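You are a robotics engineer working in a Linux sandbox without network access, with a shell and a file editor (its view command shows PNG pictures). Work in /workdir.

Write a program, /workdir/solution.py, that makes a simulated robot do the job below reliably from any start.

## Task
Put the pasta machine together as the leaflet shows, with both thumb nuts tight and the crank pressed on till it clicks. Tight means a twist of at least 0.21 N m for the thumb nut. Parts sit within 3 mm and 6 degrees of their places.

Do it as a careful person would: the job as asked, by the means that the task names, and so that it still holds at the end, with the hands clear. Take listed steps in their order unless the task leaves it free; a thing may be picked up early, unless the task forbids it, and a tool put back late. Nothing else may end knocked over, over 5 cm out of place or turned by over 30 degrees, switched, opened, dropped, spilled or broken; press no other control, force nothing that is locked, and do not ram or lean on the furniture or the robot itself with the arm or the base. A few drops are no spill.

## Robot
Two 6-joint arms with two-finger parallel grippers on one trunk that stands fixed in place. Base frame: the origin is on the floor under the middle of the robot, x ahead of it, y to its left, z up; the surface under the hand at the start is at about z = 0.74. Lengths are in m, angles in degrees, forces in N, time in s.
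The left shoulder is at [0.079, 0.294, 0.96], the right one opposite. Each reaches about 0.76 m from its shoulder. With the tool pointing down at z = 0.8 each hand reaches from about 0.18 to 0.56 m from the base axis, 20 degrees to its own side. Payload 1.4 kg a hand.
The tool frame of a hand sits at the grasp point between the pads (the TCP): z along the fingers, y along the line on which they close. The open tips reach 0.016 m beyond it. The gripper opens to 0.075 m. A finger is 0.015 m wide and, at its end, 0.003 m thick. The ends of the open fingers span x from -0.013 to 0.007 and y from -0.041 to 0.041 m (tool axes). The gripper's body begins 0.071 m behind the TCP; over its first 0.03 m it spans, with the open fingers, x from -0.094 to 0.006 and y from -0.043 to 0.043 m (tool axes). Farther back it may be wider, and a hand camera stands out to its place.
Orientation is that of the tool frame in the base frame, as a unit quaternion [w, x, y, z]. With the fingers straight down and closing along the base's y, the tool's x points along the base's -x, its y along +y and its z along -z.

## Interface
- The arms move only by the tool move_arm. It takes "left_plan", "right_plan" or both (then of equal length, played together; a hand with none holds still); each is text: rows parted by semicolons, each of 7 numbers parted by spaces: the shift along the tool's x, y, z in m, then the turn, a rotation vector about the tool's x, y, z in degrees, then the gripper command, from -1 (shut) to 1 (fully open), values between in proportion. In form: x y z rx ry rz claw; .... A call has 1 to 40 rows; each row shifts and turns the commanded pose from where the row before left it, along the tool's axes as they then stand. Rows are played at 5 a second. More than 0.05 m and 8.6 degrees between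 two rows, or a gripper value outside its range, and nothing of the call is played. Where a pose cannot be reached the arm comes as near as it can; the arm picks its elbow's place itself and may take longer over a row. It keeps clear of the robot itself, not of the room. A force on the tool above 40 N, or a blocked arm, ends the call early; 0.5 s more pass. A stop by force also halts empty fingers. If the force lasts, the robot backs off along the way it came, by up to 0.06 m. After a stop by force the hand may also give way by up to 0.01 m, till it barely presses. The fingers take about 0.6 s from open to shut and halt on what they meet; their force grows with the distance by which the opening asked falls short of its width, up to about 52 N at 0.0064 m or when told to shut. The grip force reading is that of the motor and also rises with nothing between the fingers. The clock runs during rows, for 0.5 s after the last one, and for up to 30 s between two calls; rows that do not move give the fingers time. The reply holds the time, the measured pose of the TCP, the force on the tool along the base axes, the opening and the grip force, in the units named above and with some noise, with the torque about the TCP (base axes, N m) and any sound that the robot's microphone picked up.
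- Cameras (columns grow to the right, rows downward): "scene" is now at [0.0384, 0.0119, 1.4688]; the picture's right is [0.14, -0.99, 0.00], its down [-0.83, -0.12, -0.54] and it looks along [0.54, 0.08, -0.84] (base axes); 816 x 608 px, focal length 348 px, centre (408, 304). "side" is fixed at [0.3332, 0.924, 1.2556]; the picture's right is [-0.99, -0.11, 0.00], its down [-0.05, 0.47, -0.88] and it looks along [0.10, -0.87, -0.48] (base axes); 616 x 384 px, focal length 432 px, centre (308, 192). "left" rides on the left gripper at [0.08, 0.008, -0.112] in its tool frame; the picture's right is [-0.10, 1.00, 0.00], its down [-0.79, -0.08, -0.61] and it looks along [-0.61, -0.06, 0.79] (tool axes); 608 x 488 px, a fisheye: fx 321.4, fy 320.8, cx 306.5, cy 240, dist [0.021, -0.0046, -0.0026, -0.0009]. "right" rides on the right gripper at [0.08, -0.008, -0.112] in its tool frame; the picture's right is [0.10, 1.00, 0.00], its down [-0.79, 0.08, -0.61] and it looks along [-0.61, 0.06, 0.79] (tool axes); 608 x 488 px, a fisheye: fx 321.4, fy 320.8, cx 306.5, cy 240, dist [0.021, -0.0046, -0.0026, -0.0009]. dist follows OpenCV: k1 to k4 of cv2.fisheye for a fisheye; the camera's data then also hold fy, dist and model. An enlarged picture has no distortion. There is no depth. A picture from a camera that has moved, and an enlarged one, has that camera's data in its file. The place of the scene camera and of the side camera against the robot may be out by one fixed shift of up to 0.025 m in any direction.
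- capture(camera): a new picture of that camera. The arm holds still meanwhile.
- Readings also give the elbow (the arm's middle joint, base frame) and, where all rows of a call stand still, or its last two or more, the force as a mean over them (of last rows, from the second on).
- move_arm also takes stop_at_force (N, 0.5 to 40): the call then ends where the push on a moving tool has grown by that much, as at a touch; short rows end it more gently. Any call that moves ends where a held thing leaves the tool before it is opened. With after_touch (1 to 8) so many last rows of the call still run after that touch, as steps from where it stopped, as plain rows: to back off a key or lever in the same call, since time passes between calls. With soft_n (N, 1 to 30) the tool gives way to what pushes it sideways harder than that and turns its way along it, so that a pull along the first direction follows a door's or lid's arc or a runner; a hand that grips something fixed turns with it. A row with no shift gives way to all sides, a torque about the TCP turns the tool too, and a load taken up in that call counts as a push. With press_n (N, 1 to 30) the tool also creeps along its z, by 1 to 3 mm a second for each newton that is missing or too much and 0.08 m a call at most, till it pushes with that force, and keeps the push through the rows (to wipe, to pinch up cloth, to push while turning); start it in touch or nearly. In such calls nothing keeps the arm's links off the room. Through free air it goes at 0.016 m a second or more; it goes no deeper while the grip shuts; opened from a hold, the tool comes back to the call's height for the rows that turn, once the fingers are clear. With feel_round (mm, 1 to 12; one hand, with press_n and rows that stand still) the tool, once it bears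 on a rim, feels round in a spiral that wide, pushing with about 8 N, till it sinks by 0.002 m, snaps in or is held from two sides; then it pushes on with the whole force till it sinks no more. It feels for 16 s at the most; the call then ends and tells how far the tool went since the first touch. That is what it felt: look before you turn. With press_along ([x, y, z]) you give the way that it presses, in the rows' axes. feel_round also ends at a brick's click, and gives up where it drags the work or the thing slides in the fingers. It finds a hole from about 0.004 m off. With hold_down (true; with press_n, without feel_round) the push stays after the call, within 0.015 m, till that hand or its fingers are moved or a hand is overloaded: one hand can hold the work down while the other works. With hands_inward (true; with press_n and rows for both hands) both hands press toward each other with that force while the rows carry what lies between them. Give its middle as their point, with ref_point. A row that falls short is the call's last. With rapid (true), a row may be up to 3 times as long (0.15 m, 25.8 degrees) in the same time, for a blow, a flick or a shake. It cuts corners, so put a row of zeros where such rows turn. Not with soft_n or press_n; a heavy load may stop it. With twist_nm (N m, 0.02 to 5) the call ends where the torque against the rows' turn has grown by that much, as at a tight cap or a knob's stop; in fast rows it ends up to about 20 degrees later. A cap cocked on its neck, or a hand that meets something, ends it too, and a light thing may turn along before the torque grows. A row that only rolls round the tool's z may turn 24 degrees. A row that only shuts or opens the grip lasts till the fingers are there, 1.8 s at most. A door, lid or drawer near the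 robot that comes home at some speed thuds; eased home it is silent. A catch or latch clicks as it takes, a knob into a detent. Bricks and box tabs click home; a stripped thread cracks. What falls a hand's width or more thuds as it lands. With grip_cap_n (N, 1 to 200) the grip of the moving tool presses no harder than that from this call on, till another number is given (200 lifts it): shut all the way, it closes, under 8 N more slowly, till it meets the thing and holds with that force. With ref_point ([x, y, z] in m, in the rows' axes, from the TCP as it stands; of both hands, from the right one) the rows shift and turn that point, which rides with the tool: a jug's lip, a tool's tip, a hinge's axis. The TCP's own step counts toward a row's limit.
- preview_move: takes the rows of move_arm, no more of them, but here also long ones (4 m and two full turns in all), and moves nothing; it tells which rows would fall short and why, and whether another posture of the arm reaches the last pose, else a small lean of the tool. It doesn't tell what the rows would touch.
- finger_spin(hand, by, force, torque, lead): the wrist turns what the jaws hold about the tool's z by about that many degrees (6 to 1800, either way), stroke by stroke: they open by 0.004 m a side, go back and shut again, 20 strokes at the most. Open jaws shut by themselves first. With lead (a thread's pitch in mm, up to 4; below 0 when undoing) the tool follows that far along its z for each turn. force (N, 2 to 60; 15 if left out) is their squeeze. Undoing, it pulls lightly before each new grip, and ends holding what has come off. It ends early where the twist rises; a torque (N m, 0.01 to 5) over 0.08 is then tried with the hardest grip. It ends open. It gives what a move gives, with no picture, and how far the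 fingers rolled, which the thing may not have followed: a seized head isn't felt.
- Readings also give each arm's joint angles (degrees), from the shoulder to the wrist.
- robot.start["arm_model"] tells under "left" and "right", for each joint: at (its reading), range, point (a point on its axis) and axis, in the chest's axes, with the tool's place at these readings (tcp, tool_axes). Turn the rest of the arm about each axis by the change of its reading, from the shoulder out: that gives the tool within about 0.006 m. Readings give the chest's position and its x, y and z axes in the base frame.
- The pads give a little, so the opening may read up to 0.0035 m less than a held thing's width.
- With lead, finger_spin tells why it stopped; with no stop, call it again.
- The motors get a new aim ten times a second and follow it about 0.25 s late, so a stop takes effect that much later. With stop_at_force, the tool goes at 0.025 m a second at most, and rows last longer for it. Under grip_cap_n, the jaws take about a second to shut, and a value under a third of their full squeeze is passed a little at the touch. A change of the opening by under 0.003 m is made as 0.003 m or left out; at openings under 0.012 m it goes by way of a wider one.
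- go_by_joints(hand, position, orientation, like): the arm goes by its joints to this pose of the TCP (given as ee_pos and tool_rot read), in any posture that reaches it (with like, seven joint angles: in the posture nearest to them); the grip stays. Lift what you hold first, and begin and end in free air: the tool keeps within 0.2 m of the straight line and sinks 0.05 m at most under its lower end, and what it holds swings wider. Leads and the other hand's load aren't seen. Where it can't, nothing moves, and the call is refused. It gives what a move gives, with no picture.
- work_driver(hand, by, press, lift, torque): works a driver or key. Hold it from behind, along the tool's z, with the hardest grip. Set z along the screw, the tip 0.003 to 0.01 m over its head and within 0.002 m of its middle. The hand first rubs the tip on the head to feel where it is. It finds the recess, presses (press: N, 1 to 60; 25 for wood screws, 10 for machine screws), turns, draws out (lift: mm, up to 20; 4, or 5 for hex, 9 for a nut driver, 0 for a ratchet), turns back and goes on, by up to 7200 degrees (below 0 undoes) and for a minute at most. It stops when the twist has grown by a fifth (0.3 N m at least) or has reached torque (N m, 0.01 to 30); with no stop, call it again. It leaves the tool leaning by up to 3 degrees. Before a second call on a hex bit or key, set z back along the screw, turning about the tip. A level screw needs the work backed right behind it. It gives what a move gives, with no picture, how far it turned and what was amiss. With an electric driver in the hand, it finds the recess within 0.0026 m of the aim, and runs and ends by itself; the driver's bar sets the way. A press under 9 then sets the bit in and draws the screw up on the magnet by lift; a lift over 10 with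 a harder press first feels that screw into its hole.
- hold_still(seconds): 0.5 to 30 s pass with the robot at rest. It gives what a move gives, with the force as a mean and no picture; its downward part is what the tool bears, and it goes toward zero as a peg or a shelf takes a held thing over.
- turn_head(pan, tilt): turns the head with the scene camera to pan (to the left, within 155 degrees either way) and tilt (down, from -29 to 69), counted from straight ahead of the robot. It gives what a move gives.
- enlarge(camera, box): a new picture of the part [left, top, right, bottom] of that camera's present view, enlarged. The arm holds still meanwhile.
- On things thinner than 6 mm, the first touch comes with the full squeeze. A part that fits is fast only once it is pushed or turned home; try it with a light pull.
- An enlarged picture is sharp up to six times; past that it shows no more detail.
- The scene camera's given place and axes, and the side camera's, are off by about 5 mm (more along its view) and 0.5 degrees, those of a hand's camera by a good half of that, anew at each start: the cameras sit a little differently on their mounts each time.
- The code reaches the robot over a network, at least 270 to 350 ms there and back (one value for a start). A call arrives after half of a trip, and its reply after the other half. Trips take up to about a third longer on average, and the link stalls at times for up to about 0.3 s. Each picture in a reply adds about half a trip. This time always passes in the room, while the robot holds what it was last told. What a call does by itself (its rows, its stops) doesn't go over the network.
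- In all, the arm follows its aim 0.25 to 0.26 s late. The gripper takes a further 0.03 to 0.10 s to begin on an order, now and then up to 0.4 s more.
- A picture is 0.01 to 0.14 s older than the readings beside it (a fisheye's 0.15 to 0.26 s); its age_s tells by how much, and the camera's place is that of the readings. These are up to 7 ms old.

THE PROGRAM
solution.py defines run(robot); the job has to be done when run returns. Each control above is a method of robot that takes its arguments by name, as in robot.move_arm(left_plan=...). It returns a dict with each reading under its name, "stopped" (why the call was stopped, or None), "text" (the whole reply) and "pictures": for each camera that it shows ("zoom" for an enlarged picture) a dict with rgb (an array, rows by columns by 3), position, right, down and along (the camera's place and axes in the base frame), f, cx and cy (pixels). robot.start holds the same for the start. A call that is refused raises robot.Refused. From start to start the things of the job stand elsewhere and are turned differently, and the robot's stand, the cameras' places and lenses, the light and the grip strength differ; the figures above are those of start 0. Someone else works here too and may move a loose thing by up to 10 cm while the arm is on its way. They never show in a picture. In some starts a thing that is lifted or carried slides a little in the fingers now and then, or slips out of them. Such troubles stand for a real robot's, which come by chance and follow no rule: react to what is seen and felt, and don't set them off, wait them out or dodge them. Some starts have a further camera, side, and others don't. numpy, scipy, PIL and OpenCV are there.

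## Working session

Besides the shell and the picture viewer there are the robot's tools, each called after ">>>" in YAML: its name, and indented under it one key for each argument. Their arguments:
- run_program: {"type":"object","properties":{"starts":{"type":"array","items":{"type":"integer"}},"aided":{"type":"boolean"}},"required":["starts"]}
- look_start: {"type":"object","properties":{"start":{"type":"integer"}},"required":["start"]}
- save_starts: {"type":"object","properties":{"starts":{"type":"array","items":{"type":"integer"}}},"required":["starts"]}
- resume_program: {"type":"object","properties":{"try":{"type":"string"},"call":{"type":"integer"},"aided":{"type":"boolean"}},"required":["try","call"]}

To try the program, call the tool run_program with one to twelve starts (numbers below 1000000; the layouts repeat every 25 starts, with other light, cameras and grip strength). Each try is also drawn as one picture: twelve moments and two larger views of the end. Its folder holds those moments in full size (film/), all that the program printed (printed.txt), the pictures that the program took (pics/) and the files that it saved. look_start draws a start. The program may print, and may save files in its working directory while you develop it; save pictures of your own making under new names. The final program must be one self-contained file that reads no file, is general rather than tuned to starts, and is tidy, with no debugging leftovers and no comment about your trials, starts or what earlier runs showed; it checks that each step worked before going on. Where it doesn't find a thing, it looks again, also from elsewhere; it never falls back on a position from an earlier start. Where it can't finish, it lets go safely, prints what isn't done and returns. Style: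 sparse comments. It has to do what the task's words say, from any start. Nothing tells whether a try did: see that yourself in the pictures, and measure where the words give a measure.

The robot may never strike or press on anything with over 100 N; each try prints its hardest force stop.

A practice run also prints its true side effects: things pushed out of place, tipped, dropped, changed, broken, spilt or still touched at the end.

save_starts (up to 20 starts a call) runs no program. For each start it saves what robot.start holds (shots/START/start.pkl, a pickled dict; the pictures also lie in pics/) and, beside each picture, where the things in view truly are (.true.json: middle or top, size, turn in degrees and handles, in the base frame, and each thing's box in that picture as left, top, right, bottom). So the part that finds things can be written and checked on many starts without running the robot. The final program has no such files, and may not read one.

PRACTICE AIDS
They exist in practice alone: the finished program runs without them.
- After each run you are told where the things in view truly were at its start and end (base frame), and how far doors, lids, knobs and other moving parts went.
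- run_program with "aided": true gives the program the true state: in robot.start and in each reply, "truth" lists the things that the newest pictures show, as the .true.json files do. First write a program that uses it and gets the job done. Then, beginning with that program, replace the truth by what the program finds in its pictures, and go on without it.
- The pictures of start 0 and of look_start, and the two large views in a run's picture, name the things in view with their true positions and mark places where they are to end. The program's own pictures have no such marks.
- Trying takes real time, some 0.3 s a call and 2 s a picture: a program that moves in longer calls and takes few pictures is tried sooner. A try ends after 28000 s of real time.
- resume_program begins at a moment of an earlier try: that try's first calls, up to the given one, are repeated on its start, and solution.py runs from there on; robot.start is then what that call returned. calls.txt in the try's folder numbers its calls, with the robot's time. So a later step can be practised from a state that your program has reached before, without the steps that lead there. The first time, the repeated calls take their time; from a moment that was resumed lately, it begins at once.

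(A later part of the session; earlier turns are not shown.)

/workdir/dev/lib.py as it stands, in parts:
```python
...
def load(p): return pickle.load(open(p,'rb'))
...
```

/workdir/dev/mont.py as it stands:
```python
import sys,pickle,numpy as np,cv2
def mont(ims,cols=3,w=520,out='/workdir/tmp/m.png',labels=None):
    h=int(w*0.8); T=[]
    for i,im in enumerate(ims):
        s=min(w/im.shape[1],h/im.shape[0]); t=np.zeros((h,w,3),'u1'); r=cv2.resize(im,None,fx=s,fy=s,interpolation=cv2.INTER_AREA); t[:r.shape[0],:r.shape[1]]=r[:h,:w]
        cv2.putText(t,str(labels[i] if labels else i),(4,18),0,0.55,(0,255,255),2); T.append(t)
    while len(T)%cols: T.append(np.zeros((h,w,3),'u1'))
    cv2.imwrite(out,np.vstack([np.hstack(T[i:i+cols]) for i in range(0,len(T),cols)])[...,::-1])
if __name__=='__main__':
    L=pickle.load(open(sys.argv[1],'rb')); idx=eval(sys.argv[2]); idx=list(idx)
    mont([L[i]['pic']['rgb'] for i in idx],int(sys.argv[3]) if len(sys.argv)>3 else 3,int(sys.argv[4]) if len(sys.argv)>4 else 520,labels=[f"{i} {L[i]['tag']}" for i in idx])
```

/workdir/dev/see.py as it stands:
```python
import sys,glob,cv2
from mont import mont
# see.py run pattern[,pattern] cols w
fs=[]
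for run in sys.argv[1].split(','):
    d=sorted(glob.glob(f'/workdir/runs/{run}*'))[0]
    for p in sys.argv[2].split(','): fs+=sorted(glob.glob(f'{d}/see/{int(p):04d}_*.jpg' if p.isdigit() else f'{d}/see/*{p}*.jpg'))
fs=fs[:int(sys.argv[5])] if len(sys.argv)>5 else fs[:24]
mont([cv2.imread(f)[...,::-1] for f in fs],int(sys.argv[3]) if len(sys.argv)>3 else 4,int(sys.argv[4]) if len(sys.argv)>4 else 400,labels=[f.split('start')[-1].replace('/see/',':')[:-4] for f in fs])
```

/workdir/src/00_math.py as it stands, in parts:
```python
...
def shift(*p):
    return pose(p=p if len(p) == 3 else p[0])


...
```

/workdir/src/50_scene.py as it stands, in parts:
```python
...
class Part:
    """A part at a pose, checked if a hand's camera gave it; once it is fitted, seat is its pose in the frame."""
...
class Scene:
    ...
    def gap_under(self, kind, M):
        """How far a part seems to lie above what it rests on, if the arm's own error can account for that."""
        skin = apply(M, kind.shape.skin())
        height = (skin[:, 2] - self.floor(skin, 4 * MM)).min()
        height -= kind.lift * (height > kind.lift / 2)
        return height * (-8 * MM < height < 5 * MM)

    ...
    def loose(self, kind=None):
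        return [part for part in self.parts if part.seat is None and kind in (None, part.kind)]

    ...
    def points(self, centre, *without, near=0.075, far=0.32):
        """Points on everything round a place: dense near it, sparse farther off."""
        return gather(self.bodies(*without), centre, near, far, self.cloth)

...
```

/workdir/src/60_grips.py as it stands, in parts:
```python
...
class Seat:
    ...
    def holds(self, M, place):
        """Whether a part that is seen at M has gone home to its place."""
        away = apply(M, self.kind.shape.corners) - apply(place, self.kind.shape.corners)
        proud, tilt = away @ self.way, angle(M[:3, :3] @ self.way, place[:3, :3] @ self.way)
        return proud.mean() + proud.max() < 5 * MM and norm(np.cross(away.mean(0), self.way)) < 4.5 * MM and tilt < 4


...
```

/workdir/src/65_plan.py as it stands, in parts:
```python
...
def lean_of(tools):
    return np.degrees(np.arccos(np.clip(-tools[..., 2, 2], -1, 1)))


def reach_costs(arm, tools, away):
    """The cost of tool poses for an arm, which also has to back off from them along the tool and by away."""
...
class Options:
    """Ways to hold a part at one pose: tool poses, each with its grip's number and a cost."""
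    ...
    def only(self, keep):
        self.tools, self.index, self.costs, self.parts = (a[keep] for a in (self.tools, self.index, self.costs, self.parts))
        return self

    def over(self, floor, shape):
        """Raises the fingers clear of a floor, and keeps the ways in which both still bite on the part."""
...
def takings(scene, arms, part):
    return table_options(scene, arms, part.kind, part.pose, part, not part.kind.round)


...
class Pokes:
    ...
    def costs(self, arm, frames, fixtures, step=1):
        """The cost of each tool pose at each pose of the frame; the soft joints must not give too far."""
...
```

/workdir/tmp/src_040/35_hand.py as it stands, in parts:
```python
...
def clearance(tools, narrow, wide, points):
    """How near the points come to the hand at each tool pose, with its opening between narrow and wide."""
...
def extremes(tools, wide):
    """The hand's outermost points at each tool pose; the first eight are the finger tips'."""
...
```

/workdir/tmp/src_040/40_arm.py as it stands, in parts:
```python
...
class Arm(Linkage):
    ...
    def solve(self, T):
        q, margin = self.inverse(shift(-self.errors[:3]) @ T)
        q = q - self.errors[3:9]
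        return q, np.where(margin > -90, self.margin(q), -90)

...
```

```bash
cd /workdir
grep -av " way \| turn " runs/041_start94/log.txt | awk '$1>=530' | grep -av "SEE hunt\|SEE spot keeper 0\.[012]\|SEE spot keeper 0 " | cut -c1-150 | head -48; echo; grep -av " way " runs/041_start94/log.txt | awk '$1>=240 && $1<=275' | cut -c1-150
```

```text
530 lifted 26.10 [-0.03 0.30 -0.75 0.34 -0.05 -0.17] [-3.30 -1.10 -1.40]
531 SEE held keeper 0.58 [-7.64 -0.37 3.59] [0.28 -3.87 1.25] 1.00 1
531 MARK taken t=1001 real=1337 cpu=229
533 SEE held keeper 0.36 [-0.35 -0.02 -0.30] [0.26 -0.52 -0.31] 1.00 0.50
536 laid 0 [3.67 3.48 0.18]
538 MARK laid t=1013 real=1349 cpu=229
538 plan gear side keeper [0.48 -0.06 0.75] 1.91 (0 44) False
541 SEE spot keeper 0.55 0.63 [9.04 4.94 0.75] 1.09
547 at grip [-0.53 -1.18 -2.01] [-0.16 0.08 0.60 -0.22 -0.30 -0.30]
548 gripped 25.90 27.00 [-0.35 -1.57 -1.71]
550 lifted 27.00 [-0.00 -0.27 0.08 -0.02 -0.39 -0.29] [-4.30 5.60 -0.60]
551 SEE held keeper 0.15 [2.67 -1.99 -2.49] [1.14 -1.60 -1.23] 1.00 1
551 MARK taken t=1039 real=1370 cpu=232
551 shortfall 0
553 SETBACK the left arm was stopped: stopped in row 1 (left hand): the held thing left the tool; the commanded pose is now the measured one
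553 SETBACK the keeper has slipped out of the hand
561 SURVEY [468.99 126.59] -93.57 guar0.63 feed1.01 keep0.18 cran0.46 nut0.65 nut0.39
561 plan gear side keeper [0.49 -0.08 0.76] 4.78 (0 86) False
565 SEE spot keeper 0.31 0.49 [11.76 0.77 4.78] 7.70
565 SETBACK the keeper lies otherwise than planned for
573 SURVEY [469.00 126.59] -93.55 guar0.63 feed1.01 cran0.47 nut0.65 nut0.38
595 SEE spot keeper 0.32 0.55 [0.26 -0.05 1.98] 2.19
633 SEE spot keeper 0.30 0.57 [-0.33 -0.74 1.32] 0.20
653 SEE spot keeper 0.41 0.56 [0.63 0.43 1.78] 8.56
653 plan gear side keeper [0.49 -0.07 0.75] 5.24 (0 2) False
660 SETBACK the keeper is not where it was seen
668 SURVEY [469.00 126.59] -93.56 guar0.63 feed1.01 cran0.46 nut0.64 nut0.38
701 SEE spot keeper 0.39 0.32 [5.51 13.51 0.47] 67.93
744 SEE spot keeper 0.50 0.61 [0.10 1.85 -0.21] 4.93
744 plan gear side keeper [0.49 -0.07 0.74] 30.28 (0 7) True
750 SETBACK the keeper is not where it was seen
759 SURVEY [469.01 126.60] -93.56 guar0.63 feed1.01 cran0.46 nut0.66 nut0.38
764 SEE spot keeper 0.38 0.51 [-0.47 -0.34 0.06] 2.94
830 SEE spot keeper 0.47 0.44 [-3.16 3.22 2.56] 42.35
838 SURVEY [468.99 126.59] -93.56 guar0.64 feed1.01 cran0.47 nut0.64 nut0.38
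838 stand [81.45] 81.45 0 [0.47 0.13] -93.56
883 SEE spot keeper 0.40 0.44 [-9.20 -7.00 22.60] 49.96
891 SURVEY [468.99 126.57] -93.56 guar0.63 feed1.01 cran0.46 nut0.65 nut0.39
891 stand [81.45] 81.45 0 [0.47 0.13] -93.56
896 SEE spot keeper 0.49 0.46 [2.72 -1.09 7.70] 45.00
896 plan gear side keeper [0.49 -0.07 0.75] 18.23 (0 1) False
901 SETBACK the keeper is not where it was seen
909 SURVEY [468.98 126.56] -93.57 guar0.63 feed1.01 cran0.46 nut0.64 nut0.39
956 SEE spot keeper 0.30 0.55 [2.66 5.69 -2.09] 28.81
975 SEE spot keeper 0.31 0.28 [-2.39 23.43 32.06] 37.44
993 SETBACK the keeper is not where it was seen
1001 SURVEY [468.99 126.58] -93.57 guar0.63 feed1.01 cran0.46 nut0.67 nut0.38
1050 SEE spot keeper 0.33 0.30 [-0.02 -0.02 -0.37] 2.43

240 SEE held smooth roller 0.31 [0.01 0.20 -0.07] [-0.06 0.35 -0.20] 0.57 0.05234
240 SEE aim 0.52 [-0.35 -0.38 0.16] [-0.09 0.21 0.02]
240 home? -2.27 [0.10 0.39 0.00]
244 SEE seated upper back roller 0.45 [-0.47 -0.21 -0.63] [0.00 0.21 0.03] 0.62
244 MARK upper back roller t=470 real=690 cpu=123
246 SEE spot grooved roller 0.46 0.52 [-0.55 -0.68 0.39] 2.59
254 raked None [2.76 0.99 3.25] [-30.00 0.00 0.00] [-52.50 -6.00 -35.96] [3.00 -1.00 1.20]
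258 SEE spot grooved roller 0.43 0.48 [52.40 9.37 2.35] 1.02
258 plan upper front roller [0.69 0.45 0.77] 3.11 (0 56) False
261 SEE spot grooved roller 0.41 0.43 [-0.43 -2.70 0.65] 1.35
267 at grip [-0.08 -0.41 0.90] [0.26 -0.21 0.67 -0.04 -0.07 -0.04]
268 gripped 30.40 30.40 [0.06 0.92 0.90]
270 lifted 30.20 [0.22 -0.49 -0.48 -0.27 -0.17 -0.06] [7.30 2.90 -4.90]
271 SEE held grooved roller 0.53 [-0.73 -0.39 0.13] [0.00 -0.19 -0.25] 1.00 1
271 MARK taken t=537 real=774 cpu=150
271 shortfall 0
275 SEE held grooved roller 0.46 [0.22 0.03 -0.32] [0.00 0.20 0.02] 1.00 0.50
275 SEE aim 0.64 [0.47 0.70 0.59] [-0.20 0.05 0.09]
```

```bash
cd /workdir/dev; rm -f ../tmp/m.png; python3 see.py 041_start94 "*0510_*,*0521_*,*0531_*,*0533_*,*0541_*,*0551_*,*0565_*,*0653_*,*0744_*" 3 520
```

```text
(no output)
```

View /workdir/tmp/m.png

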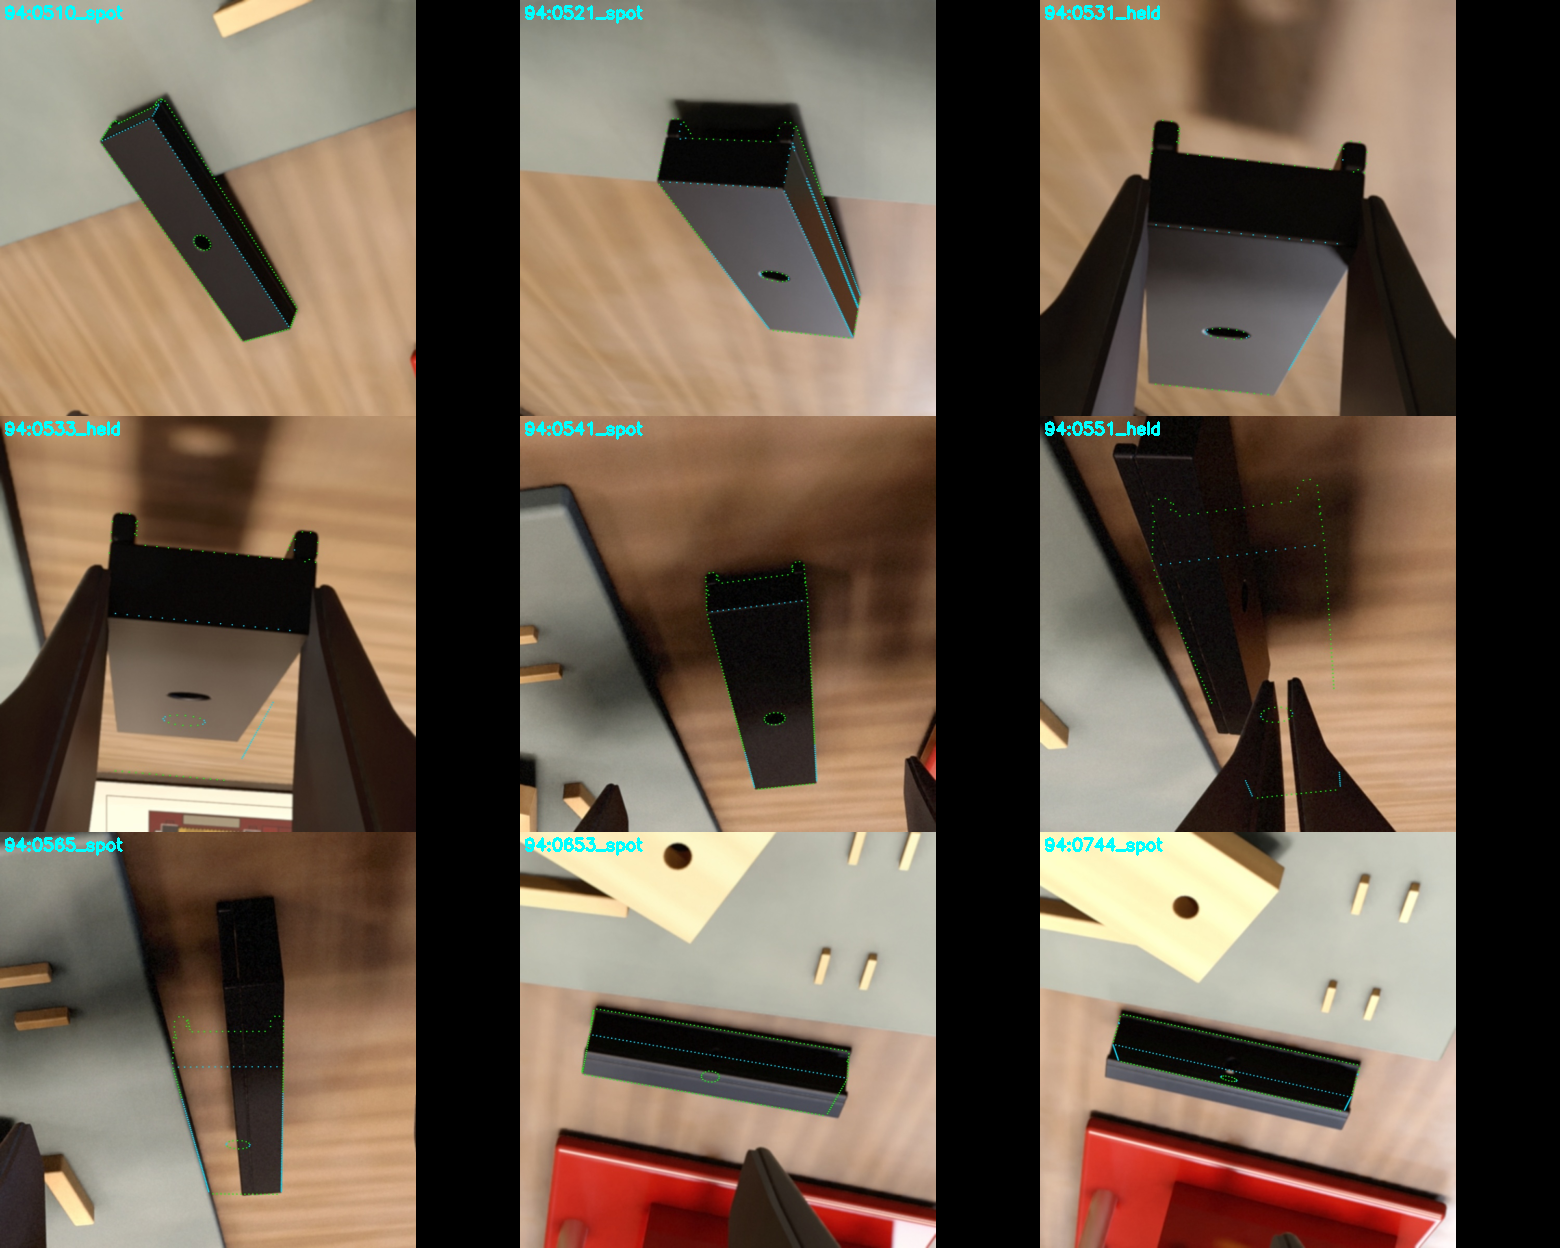

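```bash
cd /workdir
cat > /tmp/a.py <<'E'
from lib import *
job=load('/workdir/runs/041_start88/ck/438.pkl')[0]; sc=job.scene
rec=load('/workdir/runs/041_start88/see/0510_spot.pkl'); M=rec['items'][0][1]; kind=KINDS['block']; part=Part(kind,M); sc.parts.append(part)
print(part.middle,M[:3,:3].round(2).tolist(),sc.gap_under(kind,M))
o=Options(kind,M,kind.turns,True).over(sc.floor,kind.shape); print(len(o.costs))
mg=np.array([a.solve(o.tools)[1] for a in job.arms]); o.only(mg.max(0)>2); mg=np.array([a.solve(o.tools)[1] for a in job.arms]); print(len(o.costs))
pts=sc.points(part.middle,part); R=[]
for away,back,extra in((0,0,0),(0,STAND_OFF,1),(0,STAND_OFF,0),(0,.6*STAND_OFF,0),(LIFT,0,0),(.012,0,0)):
    R.append(clearance(shift(away*Z)@o.tools@shift(-back*Z),o.widths,np.minimum(o.widths+TAKE_GAP+extra,FULL_GAP),pts)/MM)
R=np.array(R).T; rc=np.array([reach_costs(a,o.tools,LIFT*Z) for a in job.arms])
for i in np.argsort(-R[:,0])[:14]: print(o.index[i],o.costs[i].round(1),o.tools[i][:3,2].round(2),o.tools[i][:3,0].round(2),mg[:,i].round(0),R[i].round(1),rc[:,i].round(1))
E
./py /tmp/a.py; grep -n "berth" src/10_shape.py | head
```

```text
[ 0.1745 -0.3408  0.7493] [[0.01, -0.03, -1.0], [-0.01, -1.0, 0.03], [-1.0, 0.01, -0.01]] -0.000534289567621915
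456
151
26 1.3 [-0.49  0.   -0.87] [-0.87  0.03  0.49] [-90.  35.] [10.  16.6 17.4 15.5 -1.   9.5] [inf  0.]
25 5.9 [-0.5   0.07 -0.86] [-0.86 -0.15  0.49] [-90.  36.] [ 9.8 13.9 15.4 11.7 -2.1  5.5] [inf  0.]
26 2.8 [-0.48  0.1  -0.87] [-0.85  0.21  0.49] [-90.  36.] [ 7.8  7.2 12.7 11.5 -1.9  4.4] [inf  0.]
25 2.2 [-0.48 -0.1  -0.87] [-0.86 -0.15  0.49] [-90.  34.] [ 7.4  8.8 13.1 12.5 -1.6  4.9] [inf  0.]
26 2.8 [-0.48 -0.1  -0.87] [-0.86 -0.15  0.49] [-90.  34.] [ 7.4  9.2 13.5 12.5 -2.   5.4] [inf  0.]
26 5.0 [-0.5   0.07 -0.86] [-0.86 -0.15  0.49] [-90.  36.] [ 7.  14.3 16.8 12.7 -1.9  5.5] [inf  0.]
25 2.2 [-0.48  0.1  -0.87] [-0.85  0.21  0.49] [-90.  36.] [ 7.   6.9 11.1 10.7 -2.5  3.5] [inf  0.]
24 2.1 [-0.49  0.   -0.87] [-0.87  0.03  0.49] [-90.  35.] [ 7.  14.8 14.8 13.5 -1.5  7.5] [inf  0.]
26 4.1 [-0.48 -0.17 -0.86] [-0.87  0.03  0.49] [-90.  35.] [ 7.  16.6 17.  14.5 -2.5  8.5] [inf  0.]
24 10.8 [-0.5   0.07 -0.86] [-0.86 -0.15  0.49] [-90.  36.] [ 7.  12.1 14.  10.7 -2.2  3.5] [inf  0.]
25 0.8 [-0.49  0.   -0.87] [-0.87  0.03  0.49] [-90.  35.] [ 7.  15.7 16.6 15.5 -1.   8.7] [inf  0.]
25 5.7 [-0.48 -0.17 -0.86] [-0.87  0.03  0.49] [-90.  34.] [ 7.  15.5 16.  13.6 -2.7  7.5] [inf  0.]
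24 3.5 [-0.48 -0.1  -0.87] [-0.86 -0.15  0.49] [-90.  33.] [ 7.   7.8 10.9 10.3 -1.6  3.6] [inf  0.]
26 5.5 [-0.51 -0.07 -0.86] [-0.85  0.21  0.49] [-90.  36.] [ 6.8 12.6 15.8 11.5 -2.9  4.5] [inf  0.]
162:    def __init__(self, solids, roughness=0.0, berth=0.0):
163:        self.solids, self.roughness, self.berth = solids, roughness * MM, berth * MM
195:            self.skins[spacing] = points + self.berth * np.sign(points - self.middle)
```

```bash
cd /workdir; sed -n '/^def merit_of/,$p' src/25_search.py | head -120; grep -n "^def \|^class " src/25_search.py src/20_vision.py
```

```text
def merit_of(view, shape, found, others):
    return found.all_round * agreement(view, shape, found.pose, others)


def overlaps(shape, M, bodies):
    skin = apply(M, shape.skin())
    depths = (-other.distance(apply(inv(N), skin)) for other, N in bodies)
    return any(np.mean(depth > -0.5 * MM) > 0.15 or np.mean(depth > 3 * MM) > 0.03 for depth in depths)


def identify(view, kind, pixel, floor, others, tilt=8, slanted=False):
    """The pose that best explains the picture round a pixel, with its merit."""
    shape, trials = kind.shape, []
    view, ray = view.cropped(pixel, 1.1 * shape.size * view.scale(view.on_plane(pixel, MAT_Z)[0]) + 20), view.rays(pixel)
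    pixel = view.pixels(view.pose[:3, 3] + ray)[0]
    near = [(s, M) for s, M in others if norm(view.pixels(apply(M, s.middle))[0] - pixel)
            < 0.6 * (s.size + shape.size) * view.scale(apply(M, s.middle))]
    for R in kind.slants(300) if slanted else kind.attitudes(6 if shape.size > 4 * kind.girth else 12):
        M, score = slide(view, shape, lying_at(view, kind, R, pixel, floor), 0.35 * shape.size, near)
        trials.append((score, R, M))
    trials.sort(key=lambda trial: -trial[0])
    trials = trials[:12] if slanted else trials[:3] + [
        t for rest in kind.rests for t in [t for t in trials if angle(t[1][2, :3], rest[2, :3]) < 1][:1 + view.glare]]
    best = (0.0, None)
    for _, R, M in {trial[0]: trial for trial in trials}.values():
        M = lying_at(view, kind, R, view.pixels(apply(M, shape.middle))[0], floor)
        found = fit(view, shape, M, (30, 30, 3, tilt, tilt, 15), near, blur=shape.size / 35, finest=shape.size / 300)
        merit = merit_of(view, shape, found, near)
        if merit > best[0] and not overlaps(shape, found.pose, near):
            best = (merit, found.pose)
    return best


def mistaken(view, kind, merit, M, floor, others):
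    """Whether what looks like a gear is rather a nut, or the other way round."""
    rival = KINDS.get({"gear": "nut", "nut": "gear"}.get(kind.name))
    return bool(rival) and identify(view, rival, view.pixels(apply(M, kind.shape.middle))[0], floor, others)[0] > merit + 0.03


def seen_again(view, shape, M, known):
    """The merit of a pose that a part had before, and its pose now: the same one if it seems not to have moved."""
    again = refine(view, shape, M, (2, 2, 1, 2, 2, 2), known, 4 * MM)
    moved = np.linalg.norm(apply(again.pose, shape.corners) - apply(M, shape.corners), axis=1).max()
    merit = merit_of(view, shape, again, known)
    return (merit + 0.08, M) if moved < 5 * MM and merit > 0.17 else (merit, again.pose)


def search(view, kind, count, region, floor, known, tilt=8, hints=(), trust=lambda M: 1):
    """Poses for parts of a kind, the best first, each with its merit; hints are poses that they had before."""
    shape, found = kind.shape, [seen_again(view, kind.shape, M, known) for M in hints]

    def distinct():
        kept = []
        for merit, M in sorted(((merit * trust(M), M) for merit, M in found if merit > 0), key=lambda f: -f[0]):
            middle = apply(M, shape.middle)
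            apart = [np.cross(apply(N, shape.middle) - middle, unit(middle - view.pose[:3, 3])) for _, N in kept]
            if all(norm(v) > 0.55 * kind.girth for v in apart) and not overlaps(shape, M, [(shape, N) for _, N in kept]):
                kept.append((merit, M))
        return kept

    for pixel in itertools.islice(seeds(view, kind, region, floor, known), 6 * count + 15):
        sure = [(shape, M) for merit, M in distinct() if merit > 0.45]
        if len(sure) >= count:
            break
        if trace(sure, view.pose[:3, 3], view.rays(pixel))[3][0] < 0:
            merit, M = identify(view, kind, pixel, floor, known, tilt)
            found += [] if 0.15 < merit < 0.45 and mistaken(view, kind, merit, M, floor, known) else [(merit, M)]
    return distinct()


def plan_view(view, centre, half, grain, hidden):
    """Points of a grid on the mats' level, the colour at each, and whether it can be seen."""
    axis = np.arange(-half, half, grain)
    points = np.stack(np.meshgrid(centre[0] + axis, centre[1] + axis, [MAT_Z]), -1)[:, :, 0]
    pixels = view.pixels(points.reshape(-1, 3)).reshape(*points.shape[:2], 2)
    blocked = cv2.remap(covered(view, hidden), pixels.astype(np.float32), None, cv2.INTER_NEAREST)
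    return points, view.colours(pixels), view.shows(pixels) & (blocked == 0)


def mat_colour(view, centre, hidden):
    """The mats are the least red stretch of the table."""
    _, colours, seen = plan_view(view, centre, 0.5, 0.01, hidden)
    colours = colours[seen] + 3
    colours = colours[np.abs(np.log(colours[:, 1] / np.median(colours[:, 1])) - 0.1) < 0.5]
    order = np.argsort(colours[:, 0] * np.maximum(1, colours[:, 2] / colours[:, 1]) ** 3 / colours[:, 1])
    return np.float32(np.median(colours[order[:len(order) // 12]], 0) - 3)


def find_mats(view, centre, hidden):
    grain, shape = 4 * MM, SHAPES["mat"]
    points, colours, seen = plan_view(view, centre, 0.75, grain, hidden)
    like = np.float32(np.where(seen, likeness(colours / view.white, MAT), 0.4))
    offsets = np.stack(np.meshgrid(*[np.arange(-62, 63) * grain] * 2), -1)
    scores = []
    for yaw in range(0, 180, 3):
        out = (np.abs(offsets @ turn(Z, yaw)[:2, :2]) - shape.hi[:2]).max(-1)
        inside, rim, band = out < 0, (out < 0) & (out > -0.016), (out > 0) & (out < 0.016)
        scores.append(cv2.filter2D(like, -1, np.float32(inside / inside.sum() + rim / rim.sum() - 2 * band / band.sum())))
    best, mats = np.max(scores, 0) * (np.linalg.norm(points[..., :2] - centre, axis=-1) < 0.55), []
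    for _ in range(2):
        peak = np.unravel_index(best.argmax(), best.shape)
        M = pose(turn(Z, 3 * np.argmax([s[peak] for s in scores])), (*points[peak][:2], TABLE_Z))
        mats.append((float(best[peak]), fit(view, shape, M, (4, 4, 2, 0.5, 0.5, 2), hidden, blur=4 * MM).pose))
        best[np.linalg.norm(points - points[peak], axis=-1) < 0.3] = 0
    return mats
src/25_search.py:3:def covered(view, bodies, margin=0):
src/25_search.py:13:def on_a_line(field, peak, size):
src/25_search.py:20:def seeds(view, kind, region, floor, known):
src/25_search.py:50:def lying(kind, R, xy, floor):
src/25_search.py:56:def lying_at(view, kind, R, pixel, floor):
src/25_search.py:61:def agreement(view, shape, M, others):
src/25_search.py:84:def merit_of(view, shape, found, others):
src/25_search.py:88:def overlaps(shape, M, bodies):
src/25_search.py:94:def identify(view, kind, pixel, floor, others, tilt=8, slanted=False):
src/25_search.py:117:def mistaken(view, kind, merit, M, floor, others):
src/25_search.py:123:def seen_again(view, shape, M, known):
src/25_search.py:131:def search(view, kind, count, region, floor, known, tilt=8, hints=(), trust=lambda M: 1):
src/25_search.py:154:def plan_view(view, centre, half, grain, hidden):
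src/25_search.py:163:def mat_colour(view, centre, hidden):
src/25_search.py:172:def find_mats(view, centre, hidden):
src/20_vision.py:6:def likeness(colours, material, glare=False):
src/20_vision.py:30:class View:
src/20_vision.py:122:def trace(bodies, eye, rays):
src/20_vision.py:136:def outline(view, shape, M, others=(), step=5):
src/20_vision.py:161:def peaks(profiles):
src/20_vision.py:167:def sides(line):
src/20_vision.py:176:def edge_candidates(view, line, reach):
src/20_vision.py:201:def nudged(M, middle, step):
src/20_vision.py:209:def fit(view, shape, M, spread, others=(), blur=2 * MM, finest=0.2 * MM, anchor=None):
src/20_vision.py:240:def slide(view, shape, M, reach, others=(), grain=None):
src/20_vision.py:269:def refine(view, shape, M, spread, others=(), reach=8 * MM, blur=1.5 * MM, enough=0.0):
```

```bash
cd /workdir; cat > /tmp/a.py <<'E'
from lib import *
job=load('/workdir/runs/041_start94/ck/244.pkl')[0]; sc=job.scene; kind=KINDS['grooved roller']; part=sc.loose(kind)[0]
for M in (part.pose,*(load(f'/workdir/runs/041_start94/see/{n:04d}_spot.pkl')['items'][0][1] for n in (246,258,261))):
    part.pose=M
    print(part.middle,M[:3,0].round(3),'under',round(sc.gap_under(kind,M)/MM,1),takings(sc,job.arms,part).holds.min())
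    o=Options(kind,M,kind.turns); mg=job.arms[0].solve(o.tools)[1]; o.only(mg>2); mg=job.arms[0].solve(o.tools)[1]
    low=extremes(o.tools,o.widths+TAKE_GAP)[:,8:,2].min(1)-MAT_Z; rc=reach_costs(job.arms[0],o.tools,LIFT*Z)
    for i in np.argsort(-low)[:3]: print('   ',o.index[i],lean_of(o.tools[i]).round(1),o.tools[i][:3,0].round(2),'margin',mg[i].round(1),'low',(low[i]/MM).round(1),rc[i].round(1))
    for i in np.argsort(rc)[:2]: print('   r',o.index[i],lean_of(o.tools[i]).round(1),o.tools[i][:3,0].round(2),'margin',mg[i].round(1),'low',(low[i]/MM).round(1),rc[i].round(1))
E
./py /tmp/a.py; for s in 91 98; do grep -a -B4 "gear is not where" runs/041_start$s/log.txt | grep -av " way " | cut -c1-130; done; grep -av " way \| turn " runs/041_start98/log.txt | awk '$1>=850 && $1<=1010' | grep -av "SEE aim\|SEE held\|hover\|nudged" | cut -c1-130
```

```text
[0.6907 0.4509 0.7667] [-0.054  0.998  0.014] under 1.7 inf
    112 45.0 [ 0.05 -1.   -0.01] margin 10.8 low 34.9 0.6
    98 45.0 [ 0.05 -1.   -0.01] margin 11.8 low 34.7 0.4
    84 45.0 [ 0.05 -1.   -0.01] margin 12.8 low 34.6 0.2
   r 58 47.2 [-0.23  0.95  0.2 ] margin 17.7 low 14.2 0.0
   r 21 47.2 [-0.23  0.95  0.2 ] margin 17.4 low 14.6 0.0
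[0.6901 0.4502 0.7671] [-0.021  1.    -0.017] under 1.9 inf
    3 40.7 [ 0.27 -0.87 -0.42] margin 2.4 low 41.8 inf
    15 40.7 [ 0.27 -0.87 -0.42] margin 2.0 low 41.6 inf
    112 45.0 [-0.02  1.   -0.02] margin 21.4 low 35.3 0.0
   r 56 45.0 [-0.02  1.   -0.02] margin 19.8 low 34.8 0.0
   r 19 45.0 [-0.02  1.   -0.02] margin 18.0 low 34.4 0.0
[0.6904 0.4535 0.7689] [-0.034  0.999 -0.005] under -0.4 2.4133469243638546
    112 45.0 [-0.03  1.   -0.01] margin 21.1 low 36.9 0.0
    98 45.0 [-0.03  1.   -0.01] margin 20.9 low 36.9 0.0
    84 45.0 [-0.03  1.   -0.01] margin 20.6 low 36.8 0.0
   r 57 46.8 [-0.22  0.96  0.18] margin 17.2 low 15.1 0.0
   r 20 46.8 [-0.22  0.96  0.18] margin 16.5 low 15.0 0.0
[0.6899 0.4508 0.7697] [-0.045  0.999  0.016] under -0.2 2.0875542318484315
    112 45.0 [ 0.04 -1.   -0.02] margin 10.7 low 37.9 0.6
    98 45.0 [ 0.04 -1.   -0.02] margin 11.8 low 37.8 0.4
    84 45.0 [ 0.04 -1.   -0.02] margin 12.8 low 37.7 0.2
   r 57 47.2 [-0.23  0.95  0.2 ] margin 17.2 low 13.7 0.0
   r 20 47.2 [-0.23  0.95  0.2 ] margin 16.7 low 14.0 0.0
285 MARK upper front gear t=564 real=808 cpu=139
288 SEE spot gear 0.10 0.38 [3.35 -1.23 -0.19] 3.32
288 SETBACK the gear is not where it was seen
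141 MARK lower back roller t=294 real=488 cpu=95
141 plan lower back gear [0.24 0.40 0.76] 2.05 (0 14) False
143 SEE spot gear 0.08305 0.45 [-2.70 10.97 -0.26] 1.09
143 SETBACK the gear is not where it was seen
850 laid 3 [2.75 1.33 5.59]
852 laid 4 [2.58 1.80 5.31]
855 laid 5 [-1.33 2.90 6.50]
859 laid 6 [2.27 2.34 5.66]
863 laid 7 [0.49 2.39 5.84]
864 SETBACK the guard does not come to rest
868 laid 0 [0.74 -1.79 -3.02]
880 SURVEY [367.99 -20.08] -100.17 guar0.65 feed0.89 cran0.36
880 plan guard [0.57 -0.39 0.77] 14.04 (1 0) True
884 SEE spot guard 0.58 0.71 [-3.94 -0.22 -2.62] 0.88
888 at grip [1.61 -1.39 -1.32] [0.03 0.42 0.07 -0.38 0.02 -0.09]
889 gripped 13.50 13.40 [0.45 -1.07 -1.34]
891 lifted 13.50 [-0.02 -0.29 -0.21 -0.41 -0.07 -0.10] [-4.60 0.00 -2.00]
892 MARK taken t=1680 real=2429 cpu=252
898 laid 0 [1.08 4.71 6.80]
900 laid 1 [1.01 1.72 6.69]
903 laid 2 [-0.78 2.94 7.47]
906 laid 3 [1.77 2.57 6.50]
910 laid 4 [1.07 0.69 5.93]
914 laid 5 [0.35 1.94 7.82]
918 laid 6 [0.25 4.68 7.11]
921 laid 7 [2.67 0.79 6.67]
923 SETBACK the guard does not come to rest
927 laid 0 [0.09 -0.78 -2.84]
939 SURVEY [368.10 -20.09] -100.16 guar0.67 feed0.89 cran0.37
939 plan guard [0.57 -0.39 0.77] 14.53 (1 0) True
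942 SEE spot guard 0.57 0.69 [-4.23 -0.13 -2.85] 1.03
946 at grip [-0.66 0.65 1.33] [0.10 -0.13 0.08 0.09 0.26 -0.25]
947 gripped 13.50 13.40 [-0.33 -2.22 -1.59]
948 lifted 13.50 [0.22 -0.31 0.14 0.54 0.28 -0.14] [7.20 0.30 -3.60]
949 MARK taken t=1787 real=2554 cpu=277
957 laid 0 [0.24 5.11 6.51]
960 laid 1 [2.41 2.79 5.34]
963 laid 2 [0.95 1.07 5.76]
967 laid 3 [-1.31 4.17 4.78]
969 MARK laid t=1818 real=2585 cpu=277
969 plan guard [0.39 0.29 0.82] 0.71 (0 26) False
973 SEE spot guard 0.52 0.63 [-7.35 6.13 -3.51] 0.70
977 at grip [0.31 -0.28 -0.38] [0.04 -0.01 0.35 -0.43 -0.04 0.23]
978 gripped 13.50 13.40 [0.24 0.26 -0.03]
979 lifted 13.50 [0.04 -0.52 0.43 -0.30 -0.05 0.23] [-0.50 0.50 -2.80]
980 MARK taken t=1845 real=2608 cpu=279
980 shortfall 0
986 peck 0 5.80 -> 7.87 [-0.00 0.00 0.00] [0.78 1.00 0.00] [0.42 0.04 -0.12]
987 peck 0 -5.00 -> -1.00 [-0.00 0.00 0.00] [1.25 1.37 0.00] [0.53 -0.02 -0.14]
988 shove -1.09 [0.70 1.21 0.00]
989 home? -0.71 [1.00 1.30 0.00]
993 SEE seated guard 0.71 [0.40 0.05 -1.95] [-0.04 0.03 -0.48] 0.47
993 MARK guard t=1869 real=2644 cpu=283
993 plan feed table [0.38 -0.33 0.76] 1.15 (1 32) False
996 SEE spot feed table 0.87 0.90 [-4.13 -1.40 -4.61] 1.49
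998 at grip [-0.58 -0.12 -0.69] [0.12 0.59 -0.37 0.53 0.28 0.06]
999 gripped 47.00 48.20 [-0.56 -0.31 -0.47]
1000 lifted 47.00 [0.13 0.03 0.06 0.17 0.26 0.08] [1.40 -0.20 -2.90]
1001 MARK taken t=1885 real=2656 cpu=284
1001 shortfall 0
```

```bash
cd /workdir; grep -a "SEE held\|SEE spot\|plan\|SETB" runs/041_start98/log.txt | awk '$1>=815 && $1<=975' | cut -c1-130; grep -a -A12 "gear is not where" runs/041_start9[18]/log.txt | grep -a "plan" | cut -c1-130; grep -a -B6 "gear is not where" runs/041_start91/log.txt | grep -a plan; echo; grep -av " way \| turn " runs/041_start93/log.txt | grep -a -B5 "SETBACK" | grep -av "MARK\|shortfall\|SURVEY" | cut -c1-140
```

```text
826 plan guard [0.58 -0.38 0.78] 14.29 (1 0) True
828 SEE spot guard 0.60 0.62 [-8.59 -7.65 -7.20] 7.38
834 SEE held guard 0.68 [-0.98 0.11 1.29] [-1.45 0.18 -0.67] 1.00 1
836 SEE held guard 0.69 [0.16 0.08 -0.01] [0.28 -0.15 -0.10] 1.00 0.50
864 SETBACK the guard does not come to rest
866 SEE held guard 0.71 [-0.16 -0.27 -0.08] [-0.15 0.07 -0.01] 1.00 0.50
880 plan guard [0.57 -0.39 0.77] 14.04 (1 0) True
884 SEE spot guard 0.58 0.71 [-3.94 -0.22 -2.62] 0.88
892 SEE held guard 0.69 [-1.76 0.61 0.50] [-1.22 0.06 -0.06] 1.00 1
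895 SEE held guard 0.63 [0.06 -0.14 0.03] [0.03 -0.09 -0.29] 1.00 0.50
923 SETBACK the guard does not come to rest
925 SEE held guard 0.71 [-0.10 -0.31 -0.15] [-0.05 0.10 -0.14] 1.00 0.50
939 plan guard [0.57 -0.39 0.77] 14.53 (1 0) True
942 SEE spot guard 0.57 0.69 [-4.23 -0.13 -2.85] 1.03
949 SEE held guard 0.67 [-2.05 -0.22 -2.06] [-0.61 -0.40 -0.69] 1.00 1
953 SEE held guard 0.81 [0.12 0.04 0.11] [-0.05 -0.20 -0.02] 1.00 0.50
969 plan guard [0.39 0.29 0.82] 0.71 (0 26) False
973 SEE spot guard 0.52 0.63 [-7.35 6.13 -3.51] 0.70
runs/041_start91/log.txt-302 plan upper back gear [0.30 0.61 0.77] 1.05 (0 12) False
runs/041_start98/log.txt-153 plan lower back gear [0.28 0.24 0.77] 2.16 (0 14) False

668 SEE seated gear side nut 0.70 [-0.21 -0.71 1.43] [-0.47 -1.02 -0.00] 1.00
668 tightened 2182.50 37.50 0.52
668 plan crank side nut [0.28 -0.07 0.75] 1.07 (0 0) False
671 SEE spot nut 0.60 0.29 [8.74 2.25 6.34] 75.64
671 SETBACK the nut lies otherwise than planned for
685 plan crank side nut [0.28 -0.07 0.75] 1.86 (0 2) False
688 SEE spot nut 0.59 0.33 [2.81 1.39 3.22] 54.20
688 SETBACK the nut lies otherwise than planned for
--
963 gripped 13.40 13.40 [-0.60 -1.17 -0.12]
965 lifted 14.20 [-0.17 -0.73 -0.08 0.10 0.39 0.19] [-5.70 4.10 -3.00]
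966 SEE held guard 0.41 [16.82 -0.26 10.09] [-1.34 16.55 -1.43] 1.00 1
966 SETBACK out of the left arm's reach
968 SETBACK the left arm was stopped: stopped in row 1 (left hand): the held thing left the tool; the commanded pose is now the measured one
968 SETBACK the guard has slipped out of the hand
--
1049 home? -0.84 [1.68 1.10 0.00]
1053 SEE seated guard 0.53 [-0.03 0.22 -0.15] [-0.38 0.26 -0.66] 0.77
1053 plan crank [0.42 -0.26 0.76] 5.69 (1 7) False
1057 SEE spot crank 0.30 0.49 [-7.20 -2.67 -3.46] 5.55
1057 SETBACK the crank lies otherwise than planned for
```

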